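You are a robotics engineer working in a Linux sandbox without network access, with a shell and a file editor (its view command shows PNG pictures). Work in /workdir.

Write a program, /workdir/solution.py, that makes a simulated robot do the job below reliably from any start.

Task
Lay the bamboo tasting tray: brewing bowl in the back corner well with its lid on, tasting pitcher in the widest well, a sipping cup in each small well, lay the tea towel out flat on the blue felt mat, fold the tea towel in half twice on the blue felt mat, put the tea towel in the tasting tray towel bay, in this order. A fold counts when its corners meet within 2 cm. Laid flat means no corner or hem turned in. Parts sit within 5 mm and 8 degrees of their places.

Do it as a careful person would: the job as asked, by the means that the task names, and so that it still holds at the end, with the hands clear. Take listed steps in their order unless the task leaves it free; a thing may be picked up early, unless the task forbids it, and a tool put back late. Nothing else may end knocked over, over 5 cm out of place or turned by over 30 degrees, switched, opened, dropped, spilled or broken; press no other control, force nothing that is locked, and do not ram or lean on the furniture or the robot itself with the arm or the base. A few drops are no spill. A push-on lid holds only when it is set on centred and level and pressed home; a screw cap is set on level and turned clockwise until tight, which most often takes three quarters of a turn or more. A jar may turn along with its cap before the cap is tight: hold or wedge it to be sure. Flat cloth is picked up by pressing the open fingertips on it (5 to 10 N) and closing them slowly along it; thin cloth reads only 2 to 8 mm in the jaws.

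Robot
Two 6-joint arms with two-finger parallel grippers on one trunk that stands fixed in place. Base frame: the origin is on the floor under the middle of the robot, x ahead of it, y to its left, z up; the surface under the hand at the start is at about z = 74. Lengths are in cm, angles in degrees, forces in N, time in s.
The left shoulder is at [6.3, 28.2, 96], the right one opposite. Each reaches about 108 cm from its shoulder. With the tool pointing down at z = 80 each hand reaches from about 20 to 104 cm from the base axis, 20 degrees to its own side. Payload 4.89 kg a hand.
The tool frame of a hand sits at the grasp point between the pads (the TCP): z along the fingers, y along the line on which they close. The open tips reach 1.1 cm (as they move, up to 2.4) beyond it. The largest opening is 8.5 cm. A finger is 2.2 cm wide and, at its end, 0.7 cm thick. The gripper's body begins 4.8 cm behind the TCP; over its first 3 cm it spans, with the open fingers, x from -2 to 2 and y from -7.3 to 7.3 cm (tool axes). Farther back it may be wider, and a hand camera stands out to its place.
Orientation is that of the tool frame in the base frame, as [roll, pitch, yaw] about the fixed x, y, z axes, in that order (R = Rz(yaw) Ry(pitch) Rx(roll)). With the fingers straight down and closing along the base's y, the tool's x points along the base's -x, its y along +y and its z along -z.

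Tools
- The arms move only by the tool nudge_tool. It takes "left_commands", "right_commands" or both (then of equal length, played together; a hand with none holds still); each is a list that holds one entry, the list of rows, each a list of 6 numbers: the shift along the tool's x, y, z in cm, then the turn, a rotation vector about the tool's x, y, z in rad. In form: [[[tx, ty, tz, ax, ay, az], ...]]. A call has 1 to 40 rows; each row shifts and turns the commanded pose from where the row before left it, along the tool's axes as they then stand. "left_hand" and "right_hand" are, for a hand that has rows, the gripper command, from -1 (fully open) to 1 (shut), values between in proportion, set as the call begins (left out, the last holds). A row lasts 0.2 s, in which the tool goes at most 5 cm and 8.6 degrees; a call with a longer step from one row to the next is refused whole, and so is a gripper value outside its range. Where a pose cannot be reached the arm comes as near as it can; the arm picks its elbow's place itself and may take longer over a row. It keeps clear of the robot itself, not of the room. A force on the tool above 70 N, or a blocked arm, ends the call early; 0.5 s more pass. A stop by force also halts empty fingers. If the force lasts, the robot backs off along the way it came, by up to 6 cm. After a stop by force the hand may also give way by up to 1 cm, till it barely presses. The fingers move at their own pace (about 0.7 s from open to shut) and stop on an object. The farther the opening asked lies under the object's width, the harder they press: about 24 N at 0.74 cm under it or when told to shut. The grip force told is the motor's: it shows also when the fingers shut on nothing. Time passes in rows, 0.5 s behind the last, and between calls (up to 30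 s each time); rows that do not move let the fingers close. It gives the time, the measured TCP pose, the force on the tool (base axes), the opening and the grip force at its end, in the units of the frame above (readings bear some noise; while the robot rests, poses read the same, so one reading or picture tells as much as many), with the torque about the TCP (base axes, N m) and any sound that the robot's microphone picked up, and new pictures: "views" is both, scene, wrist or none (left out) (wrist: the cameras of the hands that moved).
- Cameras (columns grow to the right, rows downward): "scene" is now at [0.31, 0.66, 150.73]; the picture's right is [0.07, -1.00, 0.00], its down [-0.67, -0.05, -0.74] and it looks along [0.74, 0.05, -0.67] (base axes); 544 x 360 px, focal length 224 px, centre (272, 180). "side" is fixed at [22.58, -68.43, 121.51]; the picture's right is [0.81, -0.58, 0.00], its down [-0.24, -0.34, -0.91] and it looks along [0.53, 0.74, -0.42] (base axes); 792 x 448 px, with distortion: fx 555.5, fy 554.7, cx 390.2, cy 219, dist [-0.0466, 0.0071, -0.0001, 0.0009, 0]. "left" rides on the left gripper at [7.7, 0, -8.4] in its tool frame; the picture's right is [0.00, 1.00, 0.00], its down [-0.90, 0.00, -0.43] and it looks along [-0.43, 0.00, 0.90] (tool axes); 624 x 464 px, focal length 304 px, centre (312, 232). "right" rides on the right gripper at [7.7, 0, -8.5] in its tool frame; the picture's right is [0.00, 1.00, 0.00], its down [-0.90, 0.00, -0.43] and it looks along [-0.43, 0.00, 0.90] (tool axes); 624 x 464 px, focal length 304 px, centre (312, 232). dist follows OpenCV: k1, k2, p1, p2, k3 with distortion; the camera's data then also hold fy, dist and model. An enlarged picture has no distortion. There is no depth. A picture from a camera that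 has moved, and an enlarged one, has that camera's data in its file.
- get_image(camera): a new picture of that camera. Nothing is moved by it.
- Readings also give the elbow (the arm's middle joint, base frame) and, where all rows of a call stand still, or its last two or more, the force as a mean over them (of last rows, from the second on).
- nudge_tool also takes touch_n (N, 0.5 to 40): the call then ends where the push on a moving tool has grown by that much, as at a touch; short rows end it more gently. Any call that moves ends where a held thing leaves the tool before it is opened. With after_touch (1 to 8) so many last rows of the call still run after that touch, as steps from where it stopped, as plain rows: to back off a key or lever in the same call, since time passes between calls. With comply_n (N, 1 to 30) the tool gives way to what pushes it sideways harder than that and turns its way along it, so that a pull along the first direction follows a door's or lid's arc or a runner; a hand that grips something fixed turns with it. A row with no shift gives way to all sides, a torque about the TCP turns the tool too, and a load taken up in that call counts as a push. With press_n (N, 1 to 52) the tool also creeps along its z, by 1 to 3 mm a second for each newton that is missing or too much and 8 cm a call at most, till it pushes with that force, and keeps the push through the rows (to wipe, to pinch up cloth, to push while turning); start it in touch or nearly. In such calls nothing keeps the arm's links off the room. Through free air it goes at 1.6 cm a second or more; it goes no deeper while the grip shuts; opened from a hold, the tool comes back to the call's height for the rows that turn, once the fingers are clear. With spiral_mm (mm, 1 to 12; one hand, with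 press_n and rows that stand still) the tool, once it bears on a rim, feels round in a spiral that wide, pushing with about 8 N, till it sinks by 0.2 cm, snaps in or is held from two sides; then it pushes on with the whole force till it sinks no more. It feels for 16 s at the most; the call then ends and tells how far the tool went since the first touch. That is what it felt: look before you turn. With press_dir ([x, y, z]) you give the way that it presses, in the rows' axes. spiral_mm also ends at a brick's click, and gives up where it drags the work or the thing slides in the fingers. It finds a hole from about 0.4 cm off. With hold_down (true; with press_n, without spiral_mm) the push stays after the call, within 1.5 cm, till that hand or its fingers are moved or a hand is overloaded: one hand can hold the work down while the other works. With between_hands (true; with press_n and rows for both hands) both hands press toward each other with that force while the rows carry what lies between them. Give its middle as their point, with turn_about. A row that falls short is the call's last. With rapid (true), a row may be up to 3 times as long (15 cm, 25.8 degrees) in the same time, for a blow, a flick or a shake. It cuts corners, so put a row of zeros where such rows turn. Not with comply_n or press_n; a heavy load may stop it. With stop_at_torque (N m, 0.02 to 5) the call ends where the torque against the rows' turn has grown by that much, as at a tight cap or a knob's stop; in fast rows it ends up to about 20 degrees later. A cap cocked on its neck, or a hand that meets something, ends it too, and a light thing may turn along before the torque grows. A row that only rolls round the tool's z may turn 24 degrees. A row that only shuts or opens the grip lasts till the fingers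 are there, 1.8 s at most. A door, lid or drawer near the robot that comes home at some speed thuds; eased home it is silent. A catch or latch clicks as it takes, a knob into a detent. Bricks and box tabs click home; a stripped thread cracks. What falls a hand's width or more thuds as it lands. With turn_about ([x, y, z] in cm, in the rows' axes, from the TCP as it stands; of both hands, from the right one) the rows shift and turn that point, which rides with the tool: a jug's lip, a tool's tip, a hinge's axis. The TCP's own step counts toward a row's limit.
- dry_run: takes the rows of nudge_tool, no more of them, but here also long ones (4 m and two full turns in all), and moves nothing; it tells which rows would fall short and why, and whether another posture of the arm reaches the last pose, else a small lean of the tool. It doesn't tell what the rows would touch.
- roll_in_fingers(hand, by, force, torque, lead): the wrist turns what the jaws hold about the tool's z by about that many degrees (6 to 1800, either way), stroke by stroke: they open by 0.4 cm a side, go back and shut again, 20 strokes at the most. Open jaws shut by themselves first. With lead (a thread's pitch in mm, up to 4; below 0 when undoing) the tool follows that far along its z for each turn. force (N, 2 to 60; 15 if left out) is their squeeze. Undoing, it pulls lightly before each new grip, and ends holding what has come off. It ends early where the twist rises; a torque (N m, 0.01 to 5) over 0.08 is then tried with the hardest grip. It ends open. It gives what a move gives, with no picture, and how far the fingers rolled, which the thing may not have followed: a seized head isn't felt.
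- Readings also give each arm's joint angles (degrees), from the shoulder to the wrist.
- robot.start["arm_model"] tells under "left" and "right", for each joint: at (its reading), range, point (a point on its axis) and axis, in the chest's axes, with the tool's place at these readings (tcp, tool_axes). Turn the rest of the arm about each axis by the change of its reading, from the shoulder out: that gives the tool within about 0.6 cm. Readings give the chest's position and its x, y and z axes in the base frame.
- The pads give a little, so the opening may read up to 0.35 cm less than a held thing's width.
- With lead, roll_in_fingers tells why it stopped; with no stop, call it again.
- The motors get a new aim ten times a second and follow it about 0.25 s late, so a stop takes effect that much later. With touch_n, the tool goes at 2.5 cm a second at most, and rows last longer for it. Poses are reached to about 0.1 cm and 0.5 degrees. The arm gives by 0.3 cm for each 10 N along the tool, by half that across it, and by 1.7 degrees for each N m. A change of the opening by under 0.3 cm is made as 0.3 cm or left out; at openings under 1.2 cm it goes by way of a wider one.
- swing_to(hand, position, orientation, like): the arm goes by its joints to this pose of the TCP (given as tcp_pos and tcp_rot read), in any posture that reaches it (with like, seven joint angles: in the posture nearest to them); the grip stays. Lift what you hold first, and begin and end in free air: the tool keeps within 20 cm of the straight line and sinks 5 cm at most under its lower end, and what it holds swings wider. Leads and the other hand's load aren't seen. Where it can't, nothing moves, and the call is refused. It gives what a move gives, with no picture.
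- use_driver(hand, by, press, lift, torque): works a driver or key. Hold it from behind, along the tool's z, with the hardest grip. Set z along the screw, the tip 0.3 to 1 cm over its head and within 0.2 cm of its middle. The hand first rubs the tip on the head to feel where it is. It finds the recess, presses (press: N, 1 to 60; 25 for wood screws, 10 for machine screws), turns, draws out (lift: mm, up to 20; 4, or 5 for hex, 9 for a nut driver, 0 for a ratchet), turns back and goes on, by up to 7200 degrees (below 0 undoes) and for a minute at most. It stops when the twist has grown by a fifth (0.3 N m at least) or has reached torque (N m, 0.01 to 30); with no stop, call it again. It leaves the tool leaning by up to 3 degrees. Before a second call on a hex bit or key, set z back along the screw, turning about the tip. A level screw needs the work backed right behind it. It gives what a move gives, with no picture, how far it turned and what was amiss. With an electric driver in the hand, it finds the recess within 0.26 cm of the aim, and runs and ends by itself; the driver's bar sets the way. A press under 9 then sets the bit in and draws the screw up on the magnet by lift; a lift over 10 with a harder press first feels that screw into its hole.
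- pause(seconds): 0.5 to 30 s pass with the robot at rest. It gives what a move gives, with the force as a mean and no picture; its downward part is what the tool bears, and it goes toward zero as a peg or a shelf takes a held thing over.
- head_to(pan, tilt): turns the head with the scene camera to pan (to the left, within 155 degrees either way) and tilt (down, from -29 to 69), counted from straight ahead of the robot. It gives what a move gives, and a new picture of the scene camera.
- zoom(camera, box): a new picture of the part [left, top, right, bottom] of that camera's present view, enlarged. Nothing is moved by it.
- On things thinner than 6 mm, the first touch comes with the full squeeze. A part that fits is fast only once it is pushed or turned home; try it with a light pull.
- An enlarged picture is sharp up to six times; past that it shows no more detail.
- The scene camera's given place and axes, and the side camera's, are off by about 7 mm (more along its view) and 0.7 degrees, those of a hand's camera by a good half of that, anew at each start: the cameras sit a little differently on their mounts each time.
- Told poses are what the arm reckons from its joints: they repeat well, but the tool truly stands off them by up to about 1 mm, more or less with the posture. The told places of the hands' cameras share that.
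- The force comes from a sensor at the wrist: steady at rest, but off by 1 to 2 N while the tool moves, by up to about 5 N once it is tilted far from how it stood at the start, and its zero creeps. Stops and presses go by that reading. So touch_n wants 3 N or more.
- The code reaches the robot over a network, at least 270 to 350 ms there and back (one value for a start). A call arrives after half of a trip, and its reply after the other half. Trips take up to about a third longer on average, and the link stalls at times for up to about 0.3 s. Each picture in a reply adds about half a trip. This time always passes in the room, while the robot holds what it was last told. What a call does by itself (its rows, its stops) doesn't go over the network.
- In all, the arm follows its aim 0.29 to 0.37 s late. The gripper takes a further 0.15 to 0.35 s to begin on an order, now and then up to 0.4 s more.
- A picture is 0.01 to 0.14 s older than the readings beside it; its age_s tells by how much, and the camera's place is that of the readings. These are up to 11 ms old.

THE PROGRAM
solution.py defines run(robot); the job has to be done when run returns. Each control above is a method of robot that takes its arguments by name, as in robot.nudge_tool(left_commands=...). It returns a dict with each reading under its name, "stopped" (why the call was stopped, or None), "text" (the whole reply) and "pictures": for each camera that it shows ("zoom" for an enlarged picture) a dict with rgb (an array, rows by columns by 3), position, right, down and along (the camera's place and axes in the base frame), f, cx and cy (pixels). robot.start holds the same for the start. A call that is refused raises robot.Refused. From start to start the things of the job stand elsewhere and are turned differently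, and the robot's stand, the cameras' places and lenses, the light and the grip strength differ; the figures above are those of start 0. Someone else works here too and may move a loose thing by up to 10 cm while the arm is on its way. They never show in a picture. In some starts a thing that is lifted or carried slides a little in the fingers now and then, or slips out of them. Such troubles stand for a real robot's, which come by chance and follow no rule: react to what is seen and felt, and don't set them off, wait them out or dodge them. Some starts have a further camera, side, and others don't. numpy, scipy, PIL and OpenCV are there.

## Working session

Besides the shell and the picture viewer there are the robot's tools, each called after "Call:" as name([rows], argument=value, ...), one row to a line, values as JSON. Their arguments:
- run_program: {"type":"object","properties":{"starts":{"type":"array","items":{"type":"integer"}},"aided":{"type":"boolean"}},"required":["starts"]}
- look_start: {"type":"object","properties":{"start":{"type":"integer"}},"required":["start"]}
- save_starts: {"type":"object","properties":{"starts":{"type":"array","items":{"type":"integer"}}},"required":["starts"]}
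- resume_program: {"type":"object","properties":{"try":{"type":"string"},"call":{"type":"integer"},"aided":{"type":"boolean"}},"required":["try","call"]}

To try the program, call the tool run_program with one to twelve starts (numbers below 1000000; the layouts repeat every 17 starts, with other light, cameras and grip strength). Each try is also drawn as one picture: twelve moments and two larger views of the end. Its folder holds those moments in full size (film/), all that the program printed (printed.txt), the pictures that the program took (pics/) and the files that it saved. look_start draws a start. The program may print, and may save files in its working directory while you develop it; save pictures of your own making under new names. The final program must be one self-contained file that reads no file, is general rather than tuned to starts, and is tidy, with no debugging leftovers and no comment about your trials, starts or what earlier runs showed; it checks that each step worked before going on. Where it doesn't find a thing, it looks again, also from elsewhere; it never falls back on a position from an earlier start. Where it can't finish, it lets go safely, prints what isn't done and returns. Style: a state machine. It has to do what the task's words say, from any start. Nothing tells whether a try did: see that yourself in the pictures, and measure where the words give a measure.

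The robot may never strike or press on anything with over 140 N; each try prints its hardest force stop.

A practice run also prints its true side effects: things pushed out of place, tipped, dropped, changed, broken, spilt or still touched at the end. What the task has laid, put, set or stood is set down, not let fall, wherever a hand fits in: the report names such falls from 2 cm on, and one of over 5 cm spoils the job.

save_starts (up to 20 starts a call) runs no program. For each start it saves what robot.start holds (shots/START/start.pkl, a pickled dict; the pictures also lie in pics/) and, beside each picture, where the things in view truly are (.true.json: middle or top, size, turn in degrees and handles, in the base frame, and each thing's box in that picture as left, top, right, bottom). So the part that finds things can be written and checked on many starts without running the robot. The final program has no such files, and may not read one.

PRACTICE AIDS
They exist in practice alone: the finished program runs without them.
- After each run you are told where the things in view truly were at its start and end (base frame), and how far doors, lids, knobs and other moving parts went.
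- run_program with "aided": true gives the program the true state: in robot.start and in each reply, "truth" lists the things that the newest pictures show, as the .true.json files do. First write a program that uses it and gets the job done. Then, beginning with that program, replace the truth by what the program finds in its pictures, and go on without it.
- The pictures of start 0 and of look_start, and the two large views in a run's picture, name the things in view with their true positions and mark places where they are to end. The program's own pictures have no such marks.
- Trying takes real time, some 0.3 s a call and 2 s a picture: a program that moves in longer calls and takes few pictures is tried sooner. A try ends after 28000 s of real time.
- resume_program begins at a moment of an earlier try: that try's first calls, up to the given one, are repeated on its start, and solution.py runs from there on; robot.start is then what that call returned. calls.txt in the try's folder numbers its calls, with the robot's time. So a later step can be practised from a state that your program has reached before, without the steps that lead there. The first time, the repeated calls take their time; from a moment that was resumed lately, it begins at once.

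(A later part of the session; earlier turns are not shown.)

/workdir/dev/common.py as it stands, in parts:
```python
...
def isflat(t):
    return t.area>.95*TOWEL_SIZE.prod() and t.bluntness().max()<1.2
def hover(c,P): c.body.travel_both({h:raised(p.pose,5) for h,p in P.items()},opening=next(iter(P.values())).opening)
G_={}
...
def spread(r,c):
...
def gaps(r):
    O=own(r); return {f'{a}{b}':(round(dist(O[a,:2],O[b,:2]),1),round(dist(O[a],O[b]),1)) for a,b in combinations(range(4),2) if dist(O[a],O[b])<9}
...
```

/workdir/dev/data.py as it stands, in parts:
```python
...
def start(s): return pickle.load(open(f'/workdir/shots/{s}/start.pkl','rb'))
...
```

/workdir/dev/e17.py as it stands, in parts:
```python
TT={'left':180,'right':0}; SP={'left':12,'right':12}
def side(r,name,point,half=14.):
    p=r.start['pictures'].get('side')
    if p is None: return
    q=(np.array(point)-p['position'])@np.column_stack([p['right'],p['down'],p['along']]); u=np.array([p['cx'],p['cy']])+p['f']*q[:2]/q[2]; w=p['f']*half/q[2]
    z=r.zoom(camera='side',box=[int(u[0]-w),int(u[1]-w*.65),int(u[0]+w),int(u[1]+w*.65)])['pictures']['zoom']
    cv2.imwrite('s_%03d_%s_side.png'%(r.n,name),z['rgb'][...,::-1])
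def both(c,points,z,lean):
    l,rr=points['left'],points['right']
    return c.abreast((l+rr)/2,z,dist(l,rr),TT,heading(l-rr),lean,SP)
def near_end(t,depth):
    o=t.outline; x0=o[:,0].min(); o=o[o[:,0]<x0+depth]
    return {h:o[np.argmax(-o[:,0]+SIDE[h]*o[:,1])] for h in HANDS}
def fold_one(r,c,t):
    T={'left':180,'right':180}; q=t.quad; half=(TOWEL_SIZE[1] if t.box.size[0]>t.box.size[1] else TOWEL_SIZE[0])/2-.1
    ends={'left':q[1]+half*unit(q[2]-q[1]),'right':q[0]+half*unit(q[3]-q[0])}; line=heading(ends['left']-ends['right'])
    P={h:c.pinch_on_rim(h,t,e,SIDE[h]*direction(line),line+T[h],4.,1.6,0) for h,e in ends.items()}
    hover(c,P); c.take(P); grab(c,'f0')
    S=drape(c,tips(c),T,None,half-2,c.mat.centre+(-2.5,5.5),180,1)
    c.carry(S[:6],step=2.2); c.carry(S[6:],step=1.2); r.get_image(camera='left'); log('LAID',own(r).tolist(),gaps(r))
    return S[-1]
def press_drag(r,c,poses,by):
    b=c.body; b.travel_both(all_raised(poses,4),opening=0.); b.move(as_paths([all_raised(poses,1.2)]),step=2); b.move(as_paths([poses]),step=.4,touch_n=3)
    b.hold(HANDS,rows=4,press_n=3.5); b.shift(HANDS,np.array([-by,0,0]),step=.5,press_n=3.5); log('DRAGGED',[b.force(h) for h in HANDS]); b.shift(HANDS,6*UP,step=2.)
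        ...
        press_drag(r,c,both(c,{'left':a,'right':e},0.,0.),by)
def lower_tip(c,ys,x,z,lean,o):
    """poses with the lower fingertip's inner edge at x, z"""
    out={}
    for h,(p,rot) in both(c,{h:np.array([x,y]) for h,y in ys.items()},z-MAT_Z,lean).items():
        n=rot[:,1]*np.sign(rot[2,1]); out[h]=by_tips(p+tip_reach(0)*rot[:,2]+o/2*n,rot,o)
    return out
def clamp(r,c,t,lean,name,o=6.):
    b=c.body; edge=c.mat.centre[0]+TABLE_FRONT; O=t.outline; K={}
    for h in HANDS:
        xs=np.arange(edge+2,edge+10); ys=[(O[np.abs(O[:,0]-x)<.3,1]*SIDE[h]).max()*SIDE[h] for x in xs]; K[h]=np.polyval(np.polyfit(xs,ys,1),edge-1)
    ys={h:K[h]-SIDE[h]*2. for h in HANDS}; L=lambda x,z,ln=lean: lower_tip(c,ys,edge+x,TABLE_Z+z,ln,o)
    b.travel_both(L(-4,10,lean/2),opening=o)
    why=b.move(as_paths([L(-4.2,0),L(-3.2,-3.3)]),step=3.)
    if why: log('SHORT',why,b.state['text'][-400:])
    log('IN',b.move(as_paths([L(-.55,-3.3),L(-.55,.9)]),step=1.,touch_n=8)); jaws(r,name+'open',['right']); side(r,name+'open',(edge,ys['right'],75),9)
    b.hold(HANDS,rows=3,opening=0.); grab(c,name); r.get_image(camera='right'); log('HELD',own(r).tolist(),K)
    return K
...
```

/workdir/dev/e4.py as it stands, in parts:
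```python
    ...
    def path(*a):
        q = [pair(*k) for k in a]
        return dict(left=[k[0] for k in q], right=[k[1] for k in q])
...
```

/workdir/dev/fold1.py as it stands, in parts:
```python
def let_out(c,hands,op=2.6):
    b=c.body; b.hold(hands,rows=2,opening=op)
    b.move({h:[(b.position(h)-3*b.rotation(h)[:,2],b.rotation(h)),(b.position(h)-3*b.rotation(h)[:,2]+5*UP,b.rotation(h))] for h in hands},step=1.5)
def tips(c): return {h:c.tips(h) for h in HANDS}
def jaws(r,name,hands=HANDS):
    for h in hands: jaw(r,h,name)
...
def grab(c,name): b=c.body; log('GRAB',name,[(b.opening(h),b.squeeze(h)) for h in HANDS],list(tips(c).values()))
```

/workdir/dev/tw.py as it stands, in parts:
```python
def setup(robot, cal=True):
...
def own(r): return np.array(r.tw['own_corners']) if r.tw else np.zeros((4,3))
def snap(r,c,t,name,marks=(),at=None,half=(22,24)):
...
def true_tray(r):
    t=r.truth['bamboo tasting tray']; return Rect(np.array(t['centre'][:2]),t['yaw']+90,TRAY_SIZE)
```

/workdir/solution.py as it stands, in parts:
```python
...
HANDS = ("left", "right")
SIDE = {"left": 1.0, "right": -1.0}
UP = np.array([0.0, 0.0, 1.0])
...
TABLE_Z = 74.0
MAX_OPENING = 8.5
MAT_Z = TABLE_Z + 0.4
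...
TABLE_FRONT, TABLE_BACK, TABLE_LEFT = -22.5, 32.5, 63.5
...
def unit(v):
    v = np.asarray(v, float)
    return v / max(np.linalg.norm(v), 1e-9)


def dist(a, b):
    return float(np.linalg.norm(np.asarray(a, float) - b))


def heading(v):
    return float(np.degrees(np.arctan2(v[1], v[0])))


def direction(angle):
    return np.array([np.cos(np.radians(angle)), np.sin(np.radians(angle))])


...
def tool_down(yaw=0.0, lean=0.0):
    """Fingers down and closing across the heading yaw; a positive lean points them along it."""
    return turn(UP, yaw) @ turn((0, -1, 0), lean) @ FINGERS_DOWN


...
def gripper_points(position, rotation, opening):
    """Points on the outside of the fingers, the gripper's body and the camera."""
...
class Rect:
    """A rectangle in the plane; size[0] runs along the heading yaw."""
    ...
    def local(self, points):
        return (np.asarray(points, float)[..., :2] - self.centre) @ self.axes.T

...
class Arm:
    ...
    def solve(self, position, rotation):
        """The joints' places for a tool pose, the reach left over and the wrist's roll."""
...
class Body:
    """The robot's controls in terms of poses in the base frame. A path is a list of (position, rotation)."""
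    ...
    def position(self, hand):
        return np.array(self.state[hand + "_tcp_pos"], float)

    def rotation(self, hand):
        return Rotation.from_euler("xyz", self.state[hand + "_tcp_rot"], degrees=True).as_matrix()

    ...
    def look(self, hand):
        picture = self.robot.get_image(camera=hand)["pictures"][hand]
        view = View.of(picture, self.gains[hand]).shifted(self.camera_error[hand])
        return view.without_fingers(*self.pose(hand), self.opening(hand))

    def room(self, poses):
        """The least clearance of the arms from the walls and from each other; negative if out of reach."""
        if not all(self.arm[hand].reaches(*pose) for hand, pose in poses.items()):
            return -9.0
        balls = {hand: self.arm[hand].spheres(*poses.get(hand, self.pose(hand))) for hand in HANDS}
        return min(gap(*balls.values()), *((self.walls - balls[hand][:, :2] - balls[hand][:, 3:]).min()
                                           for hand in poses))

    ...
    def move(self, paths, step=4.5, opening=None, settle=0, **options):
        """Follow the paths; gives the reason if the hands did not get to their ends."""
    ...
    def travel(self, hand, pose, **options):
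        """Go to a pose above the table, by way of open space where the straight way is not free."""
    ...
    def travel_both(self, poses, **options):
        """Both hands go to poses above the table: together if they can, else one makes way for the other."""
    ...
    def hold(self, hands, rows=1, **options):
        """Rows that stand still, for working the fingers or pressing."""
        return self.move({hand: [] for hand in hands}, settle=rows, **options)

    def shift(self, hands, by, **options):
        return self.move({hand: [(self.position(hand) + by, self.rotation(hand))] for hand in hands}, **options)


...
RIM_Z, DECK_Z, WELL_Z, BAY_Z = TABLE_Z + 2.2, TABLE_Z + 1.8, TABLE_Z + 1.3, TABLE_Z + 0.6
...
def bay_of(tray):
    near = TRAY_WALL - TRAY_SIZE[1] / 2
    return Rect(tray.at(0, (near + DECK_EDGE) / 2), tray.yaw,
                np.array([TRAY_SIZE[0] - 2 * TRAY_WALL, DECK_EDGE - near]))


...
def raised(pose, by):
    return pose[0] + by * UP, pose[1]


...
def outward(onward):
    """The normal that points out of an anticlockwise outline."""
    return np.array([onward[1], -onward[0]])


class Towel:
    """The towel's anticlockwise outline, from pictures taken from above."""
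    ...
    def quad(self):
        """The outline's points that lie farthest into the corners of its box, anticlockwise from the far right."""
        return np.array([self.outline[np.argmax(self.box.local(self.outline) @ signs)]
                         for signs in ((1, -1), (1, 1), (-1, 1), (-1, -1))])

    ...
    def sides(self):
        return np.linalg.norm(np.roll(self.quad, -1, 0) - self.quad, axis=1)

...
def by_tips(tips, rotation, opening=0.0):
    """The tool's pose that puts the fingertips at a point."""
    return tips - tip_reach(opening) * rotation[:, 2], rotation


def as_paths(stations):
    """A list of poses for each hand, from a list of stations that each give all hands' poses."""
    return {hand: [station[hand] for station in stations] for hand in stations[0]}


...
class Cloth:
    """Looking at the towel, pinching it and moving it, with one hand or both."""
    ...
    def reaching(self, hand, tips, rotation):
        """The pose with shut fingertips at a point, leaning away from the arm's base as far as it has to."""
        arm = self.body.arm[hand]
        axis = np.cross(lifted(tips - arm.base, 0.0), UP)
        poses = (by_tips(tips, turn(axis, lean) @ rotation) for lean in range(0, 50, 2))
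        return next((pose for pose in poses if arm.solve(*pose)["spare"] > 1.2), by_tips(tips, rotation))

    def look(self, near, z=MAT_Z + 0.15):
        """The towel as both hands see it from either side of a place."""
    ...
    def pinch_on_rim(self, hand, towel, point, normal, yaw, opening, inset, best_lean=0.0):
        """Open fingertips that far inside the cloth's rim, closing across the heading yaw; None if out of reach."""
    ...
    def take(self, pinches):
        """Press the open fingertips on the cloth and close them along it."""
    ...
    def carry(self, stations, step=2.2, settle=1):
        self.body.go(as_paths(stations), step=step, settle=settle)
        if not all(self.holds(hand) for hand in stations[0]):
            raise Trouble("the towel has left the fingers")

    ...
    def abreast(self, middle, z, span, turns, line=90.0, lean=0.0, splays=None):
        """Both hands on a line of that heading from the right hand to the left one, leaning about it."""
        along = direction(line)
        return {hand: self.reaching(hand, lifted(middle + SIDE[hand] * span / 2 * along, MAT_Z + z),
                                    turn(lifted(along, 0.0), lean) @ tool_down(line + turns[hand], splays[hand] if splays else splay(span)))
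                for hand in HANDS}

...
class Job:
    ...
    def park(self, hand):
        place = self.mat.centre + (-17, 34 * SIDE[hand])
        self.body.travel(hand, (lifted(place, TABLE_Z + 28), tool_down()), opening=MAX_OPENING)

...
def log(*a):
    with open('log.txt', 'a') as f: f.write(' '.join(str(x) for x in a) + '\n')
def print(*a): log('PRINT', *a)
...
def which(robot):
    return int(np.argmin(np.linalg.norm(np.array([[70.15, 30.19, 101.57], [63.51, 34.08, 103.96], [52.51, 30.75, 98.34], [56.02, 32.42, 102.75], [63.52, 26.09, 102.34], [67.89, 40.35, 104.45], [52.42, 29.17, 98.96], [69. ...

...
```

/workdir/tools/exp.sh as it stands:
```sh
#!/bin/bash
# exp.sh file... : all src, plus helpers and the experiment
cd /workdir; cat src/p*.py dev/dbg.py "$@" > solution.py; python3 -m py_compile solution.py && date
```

View /workdir/out/m.png

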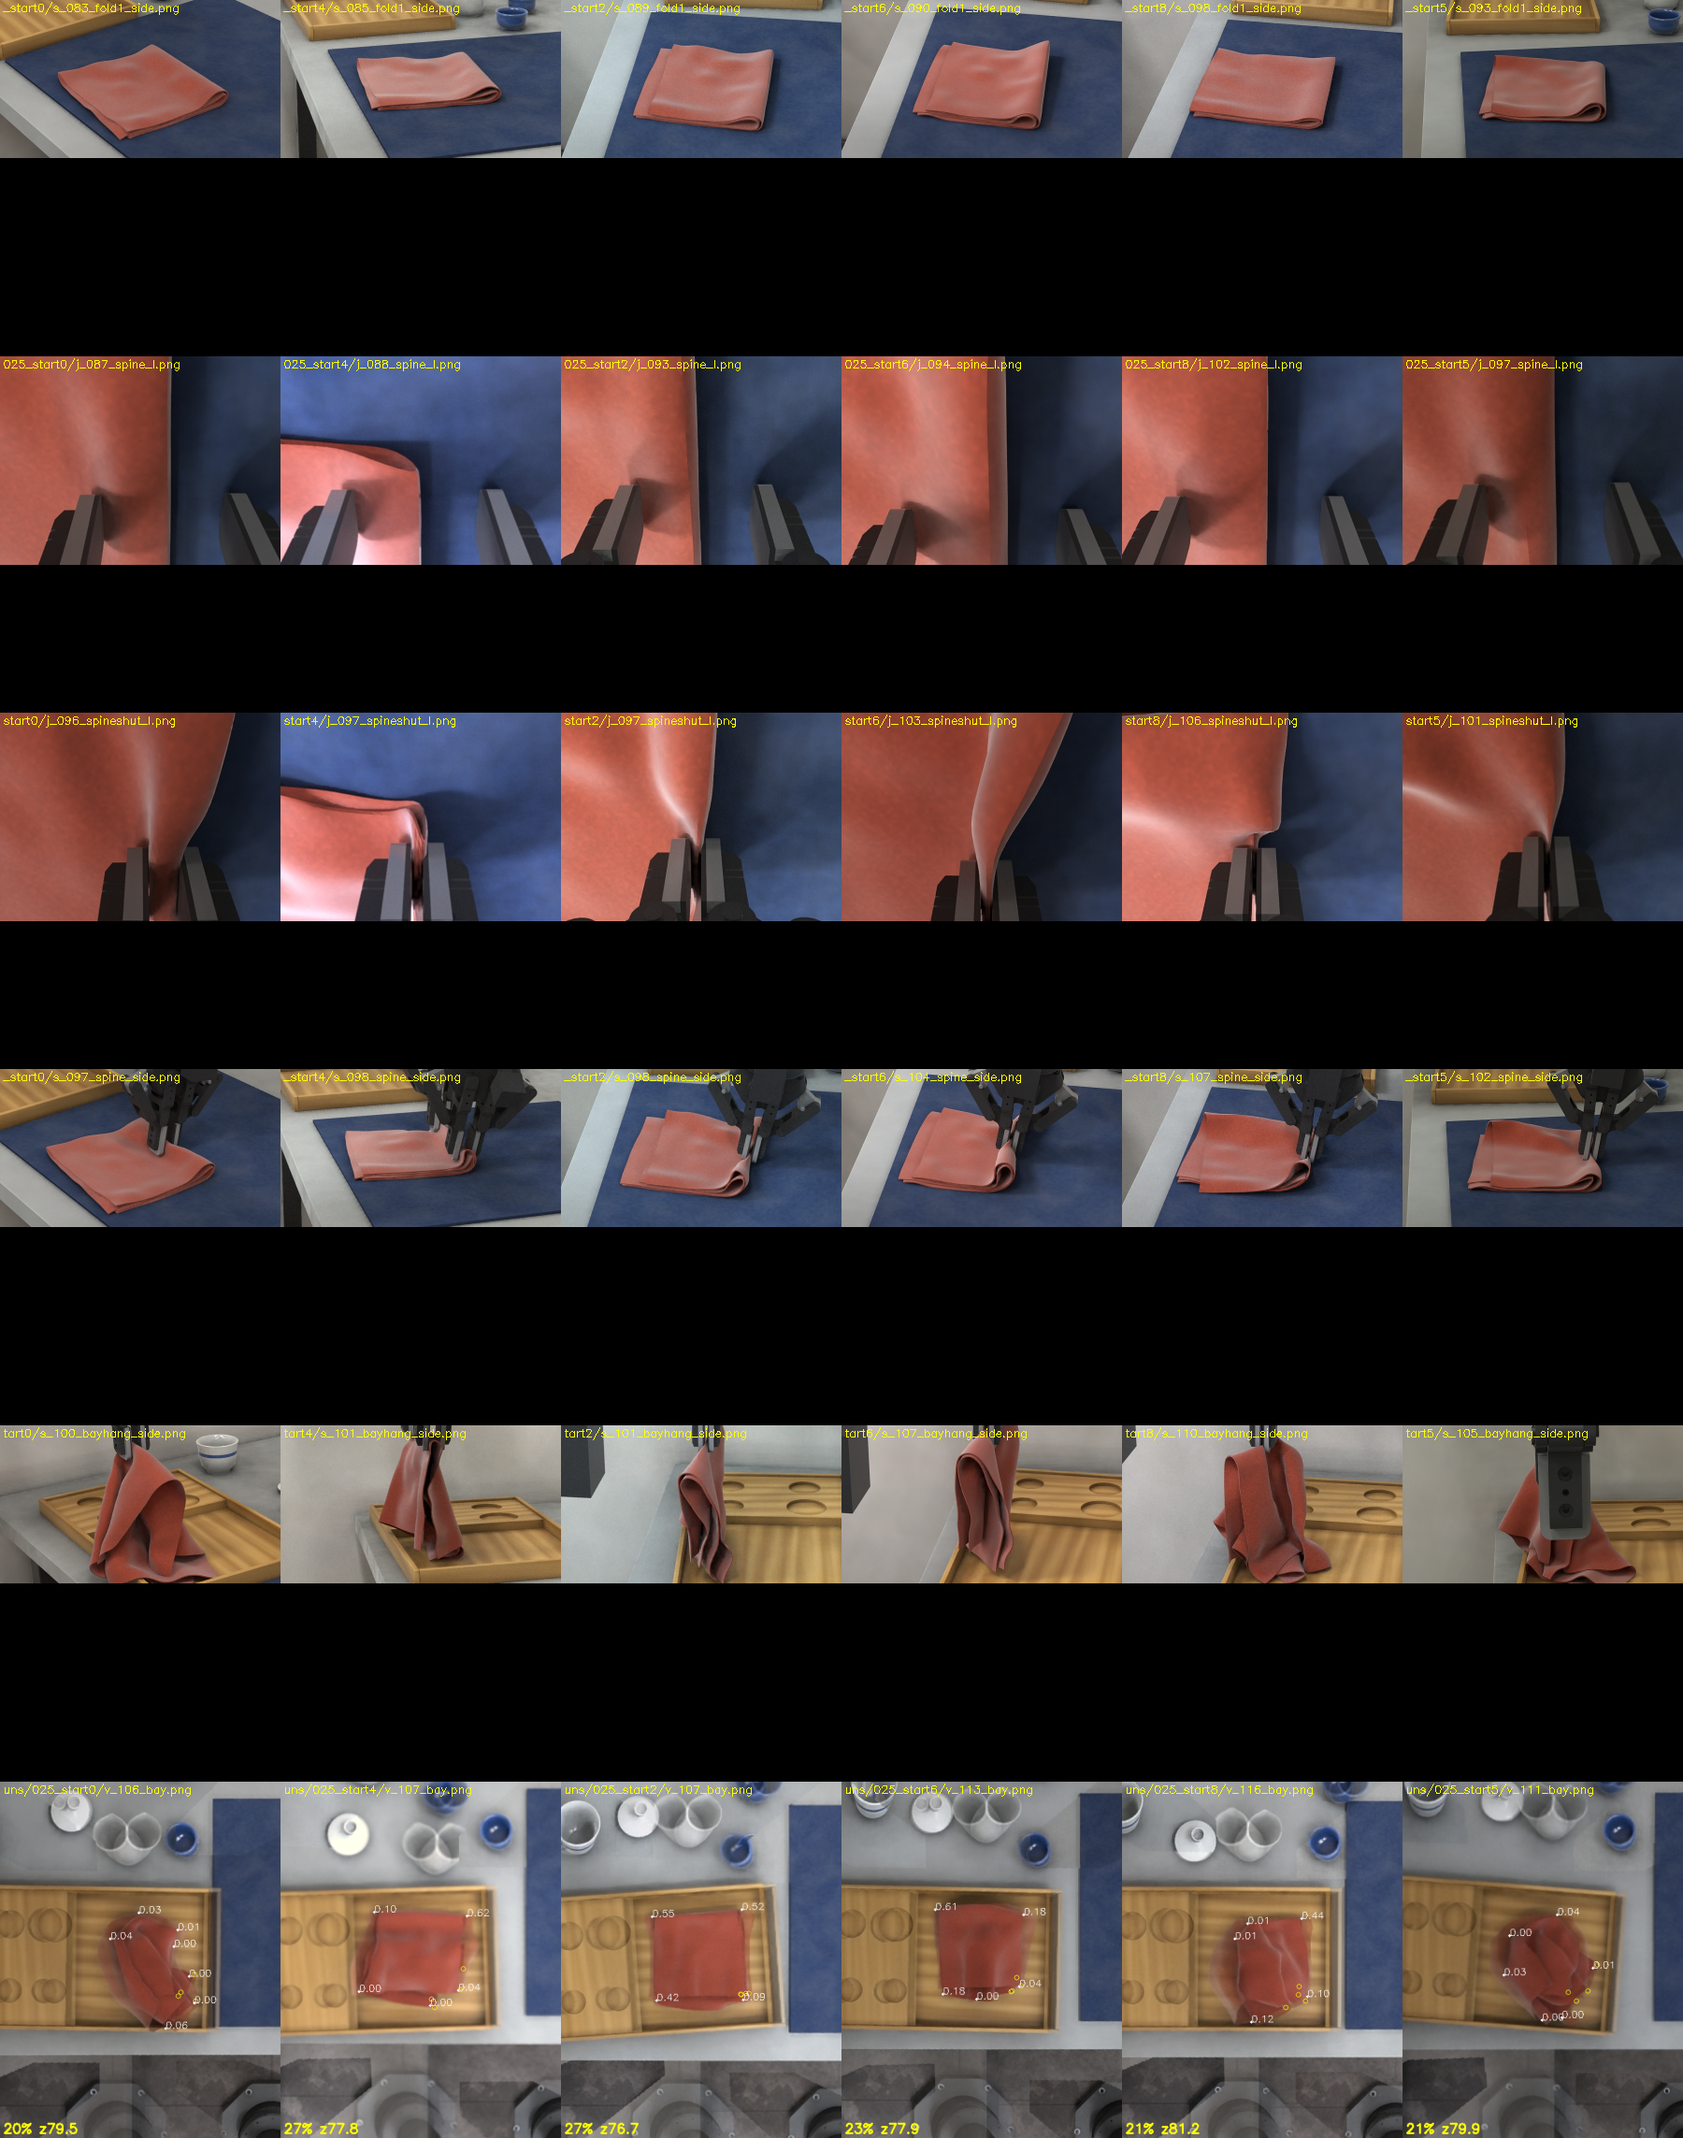

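```bash
cd /workdir
python3 - <<'E'
s=open('dev/e17.py').read()
head=s[:s.index('def press_drag')]
lower=s[s.index('def lower_tip'):s.index('def clamp')]
new='''
def overhangs(c,t):
    """outline at the table's edge: y of each side, and how far the near end stands out there"""
    edge=c.mat.centre[0]+TABLE_FRONT; O=t.outline; K={}; V={}
    for h in HANDS:
        xs=np.arange(edge+2,edge+9); ys=[(O[np.abs(O[:,0]-x)<.3,1]*SIDE[h]).max()*SIDE[h] for x in xs if (np.abs(O[:,0]-x)<.3).any()]; xs=xs[len(xs)-len(ys):]
        K[h]=np.polyval(np.polyfit(xs,ys,1),edge-1) if len(xs)>5 else ys[-1]
        V[h]=edge-O[np.abs(O[:,1]-(K[h]-SIDE[h]*2.3))<1.1,0].min()
    return K,V
def clamp(r,c,t,name,walk,lean=-75,o=6.,want=2.8):
    b=c.body; edge=c.mat.centre[0]+TABLE_FRONT; K,V=overhangs(c,t)
    ys={h:K[h]-SIDE[h]*2.3 for h in HANDS}; L=lambda x,z,ln=lean: lower_tip(c,ys,edge+x,TABLE_Z+z,ln,o)
    b.travel_both(L(-4,10,lean/2),opening=o)
    why=b.move(as_paths([L(-4.2,0),L(-3.2,-3.3)]),step=3.)
    if why: log('SHORT',why,b.state['text'][-400:])
    log('IN',b.move(as_paths([L(-.55,-3.3),L(-.55,.9)]),step=1.,touch_n=8)); jaws(r,name+'open',['right'])
    b.hold(HANDS,rows=2,opening=0.); grab(c,name); r.get_image(camera='right'); log('HELD',own(r).tolist(),V)
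    b.shift(HANDS,np.array([-.6,0,-1.3]),step=.7)
    bite={h:V[h]-.7 for h in HANDS}; more={h:float(np.clip(want-bite[h],0,2.)) for h in HANDS}
    for hs in ([['right'],['left']] if walk else [HANDS]):
        b.hold(hs,opening=1.4); b.move({h:[(b.position(h)+more[h]*b.rotation(h)[:,2],b.rotation(h))] for h in hs},step=.5); b.hold(hs,rows=2,opening=0.)
    grab(c,name+'deep'); jaws(r,name+'deep',['right']); log('DEEP',own(r).tolist(),more)
    return K,{h:bite[h]+more[h] for h in HANDS}
def slide_out(c):
    b=c.body; b.hold(HANDS,rows=2,opening=1.5)
    b.move({h:[(b.position(h)+d,b.rotation(h)) for d in ((-3.6,0,.4),(-5,0,3),(-5,0,9))] for h in HANDS},step=1.)
def fold_two(r,c,t,length,walk):
    b=c.body; edge=c.mat.centre[0]+TABLE_FRONT
    K,bite=clamp(r,c,t,'f1',walk); pts={h:c.tips(h)[:2] for h in HANDS}; free=length-np.mean(list(bite.values())); half=free-length/2; log('BITE',bite)
    off={h:np.array([bite[h]-.3,pts[h][1]-K[h]]) for h in HANDS}; mid=np.mean([p[0] for p in pts.values()])
    at=lambda x,z,ln: both(c,{h:np.array([x+bite[h]*0,pts[h][1]]) for h in HANDS},z,ln)
    c.carry([at(edge+2,5,-70),at(edge+5,15,-35),at(edge+7,free+2.5,0),at(edge+4.5,free+1.5,0)],step=2.); r.get_image(camera='right'); log('HANG',own(r).tolist(),[round(c.tips(h)[2],1) for h in HANDS])
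    c.carry([at(edge+8,free-3,0),at(edge+free,11,8),at(edge+free+3.,10,8),at(edge+free-2.5,half-.5,-5)],step=1.5)
    c.views=[b.look(h) for h in HANDS]; t=Towel(c.views,np.array([edge+15,pts['left'][1]-5])); B=near_end(t,6); log('MID',B,off,gaps(r))
    G={h:B[h]+off[h] for h in HANDS}; mid=(G['left']+G['right'])/2; span=dist(pts['left'],pts['right']); line=heading(G['left']-G['right'])
    A=lambda back,z,ln: c.abreast(mid+back*direction(line-90),z,span,TT,line,ln,SP)
    c.carry([A(half*.45,half*.72,-25),A(1.6,4.2,-48),A(.1,1.9,-62)],step=1.2); slide_out(c)
def push(r,c,t,by,kind):
    b=c.body; O=t.outline; y=t.centre[1]
    far=lambda y: np.percentile(O[(np.abs(O[:,1]-y)<1)&(O[:,0]>t.centre[0]),0],80)
    if kind in('one','lean'):
        G_['j'].park('left'); o=MAX_OPENING; xs=[far(y+4.6),far(y-4.6)]; yaw=heading((xs[0]-xs[1],9.2))-90; ln=0 if kind=='one' else 20
        def P(d,z,s=0):
            pose=by_tips(np.array([np.mean(xs)+1.1+d-s*np.mean(list(by.values())),y,0]),tool_down(yaw*(1-s),ln),o)
            return {'right':raised(pose,MAT_Z+z-gripper_points(*pose,o)[:,2].min())}
    else:
        o,ln=(0.,-15) if kind=='two' else (0.,5)
        def P(d,z,s=0):
            out=both(c,{h:np.array([far(y+4.2*SIDE[h])+.8+d-s*by[h],y+4.2*SIDE[h]]) for h in HANDS},0,ln)
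            return {h:raised(p,MAT_Z+z-gripper_points(*p,o)[:,2].min()) for h,p in out.items()}
    if len(P(0,0))==1: b.travel('right',P(1.6,5)['right'],opening=o)
    else: b.travel_both(P(1.6,5),opening=o)
    b.move(as_paths([P(1.6,1.)]),step=2); b.move(as_paths([P(1.6,.08)]),step=.4,touch_n=3)
    b.move(as_paths([P(0,.1),P(0,.1,.5)]),step=.6); side(r,'push',(t.centre[0]-4,y,75.5)); b.move(as_paths([P(0,.1,1)]),step=.6); b.move(as_paths([P(2,.5,1),P(2,7,1)]),step=1.5)
def stow(r,c,j,t,kind,walk):
    b=c.body; edge=c.mat.centre[0]+TABLE_FRONT; length=t.box.size[0]-.3
    for k in range(3):
        K,V=overhangs(c,t); log('OVER',V)
        if min(V.values())>1.7: break
        push(r,c,t,{h:2.4-V[h]+.8 for h in HANDS},kind)
        t=c.look(np.array([edge+2,t.centre[1]])); snap(r,c,t,'pushed',half=(28,22)); log('GAPSp',gaps(r),own(r).tolist())
    K,bite=clamp(r,c,t,'bay',walk); pts={h:c.tips(h)[:2] for h in HANDS}; free=length-np.mean(list(bite.values())); span=dist(pts['left'],pts['right'])
    at=lambda x,z,ln: both(c,{h:np.array([x,pts[h][1]]) for h in HANDS},z,ln)
    bay=bay_of(true_tray(r)); A=lambda x,z,ln: c.abreast(bay.at(x,0),z,span,TT,bay.yaw+90,ln,{'left':4,'right':20}); end=length/2-free+.5
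    c.carry([at(edge+2,5,-70),at(edge+6,free+5,-15),A(7,free+5,-10),A(7,free+2,-10)],step=2.); side(r,'bayhang',(*bay.at(7,0),82)); log('HANG2',own(r).tolist(),gaps(r))
    c.carry([A(6,free+.4,-15),A(3,free-2.5,-25),A(end+1.8,4.5,-45),A(end,2.5,-52)],step=1.2); slide_out(c)
    t=c.look(bay.centre,BAY_Z+.5); snap(r,c,t,'bay',at=bay.centre,half=(28,22)); log('GAPS2',gaps(r),bay.local(own(r)).round(1).tolist())
def regrip(r,c,t,by):
    b=c.body; q=t.quad; u=unit(q[1]-q[2]); n=-outward(u); T={'left':180,'right':180}
    P={h:c.pinch_on_rim(h,t,p,n,heading(-u)+180,3.0,.6) for h,p in (('left',q[2]+1.9*u),('right',q[1]-1.9*u))}
    hover(c,P); c.take(P); grab(c,'re'); b.shift(HANDS,.4*UP,step=.5); b.shift(HANDS,np.array([-by,0,0]),step=1.); let_out(c,HANDS)
def run2(robot):
    v=which(robot); r,j,b,c=setup(robot); G_.update(r=r,c=c,j=j); r.head_to(pan=-4,tilt=48)
    mode=['keep','keep','regrip'][v%3]; kind=['one','lean','two','back'][v%4]; walk=v//2%2==0 if v<4 or v>7 else v%2==0
    log("VARIANT",mode,kind,'walk' if walk else 'adv'); edge=c.mat.centre[0]+TABLE_FRONT
    t=spread(r,c)
    if not isflat(t): return
    length=t.sides[0]+.8
    E=fold_one(r,c,t)
    if mode=='keep': b.shift(HANDS,np.array([edge-3.0+1.6-c.tips('left')[0],0,0]),step=1.)
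    let_out(c,HANDS)
    if mode!='keep':
        t=c.look(c.mat.centre); log('GAPS0',gaps(r)); regrip(r,c,t,t.quad[2:,0].mean()-(edge-2.8))
    t=c.look(np.array([edge+6,c.mat.centre[1]])); snap(r,c,t,'edge',half=(28,22)); log('GAPS0b',gaps(r))
    fold_two(r,c,t,length,walk)
    t=c.look(c.mat.centre-(7,0)); snap(r,c,t,'fold1',half=(28,22)); log('GAPS1',gaps(r),own(r).tolist())
    stow(r,c,j,t,kind,walk)
'''
open('dev/e18.py','w').write(head+lower+new)
E
tools/exp.sh dev/tw.py dev/common.py dev/fold1.py dev/e18.py
cat > out/t7.py <<'E'
import sys; sys.path.insert(0,'/workdir/dev'); sys.path.insert(0,'/workdir')
from data import *
import solution as L
np.set_printoptions(precision=1,suppress=True,linewidth=200)
class R: pass
r=R(); r.start=start(0); b=L.Body(r); mat=L.Rect(np.array([81,-5.5]),0.,np.array([36.,35.])); b.walls=mat.centre+(L.TABLE_BACK,L.TABLE_LEFT)+L.WALL_GAP; c=L.Cloth(b,mat)
for y in (23.5,30):
  for x,z,ln in ((81,17,-10),(80,11,-15),(77,8,-25),(71,4.5,-45),(69,2.5,-52),(64,5,-52)):
    P=c.abreast(np.array([x,y]),z,9.5,L.TT,90,ln,{'left':4,'right':20}); print(y,x,round(b.room(P),1),[round(b.arm[h].solve(*P[h])['spare'],1) for h in P])
for ln in (-15,5):
  P=c.abreast(np.array([83,-6.5]),.4,8.4,L.TT,90,ln,L.SP); print(b.room(P),[round(b.arm[h].solve(*P[h])['spare'],1) for h in P])
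for x in (58,62): print(b.room({h: c.reaching(h, np.array([x, -6 + 11 * L.SIDE[h], 101]), L.tool_down(-90 * L.SIDE[h])) for h in L.HANDS}))
u=np.array([1.,0]); print(-L.outward(u), L.heading(-u)+180)
E
python3 out/t7.py
```

```text
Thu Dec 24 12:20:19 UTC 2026
23.5 81 6.4 [np.float64(18.2), np.float64(2.9)]
23.5 80 6.4 [np.float64(23.1), np.float64(6.3)]
23.5 77 6.4 [np.float64(30.9), np.float64(11.8)]
23.5 71 6.4 [np.float64(42.5), np.float64(19.2)]
23.5 69 6.4 [np.float64(44.6), np.float64(20.4)]
23.5 64 6.4 [np.float64(50.2), np.float64(24.0)]
30 81 4.7 [np.float64(19.0), np.float64(1.4)]
30 80 4.8 [np.float64(24.0), np.float64(2.2)]
30 77 4.9 [np.float64(31.9), np.float64(7.3)]
30 71 5.0 [np.float64(43.9), np.float64(14.3)]
30 69 5.0 [np.float64(46.1), np.float64(15.4)]
30 64 5.3 [np.float64(51.9), np.float64(18.7)]
5.360973600784825 [np.float64(12.0), np.float64(17.6)]
5.3609736007848285 [np.float64(4.3), np.float64(9.2)]
13.399999999999999
13.399999999999999
[-0.  1.] 0.0
```

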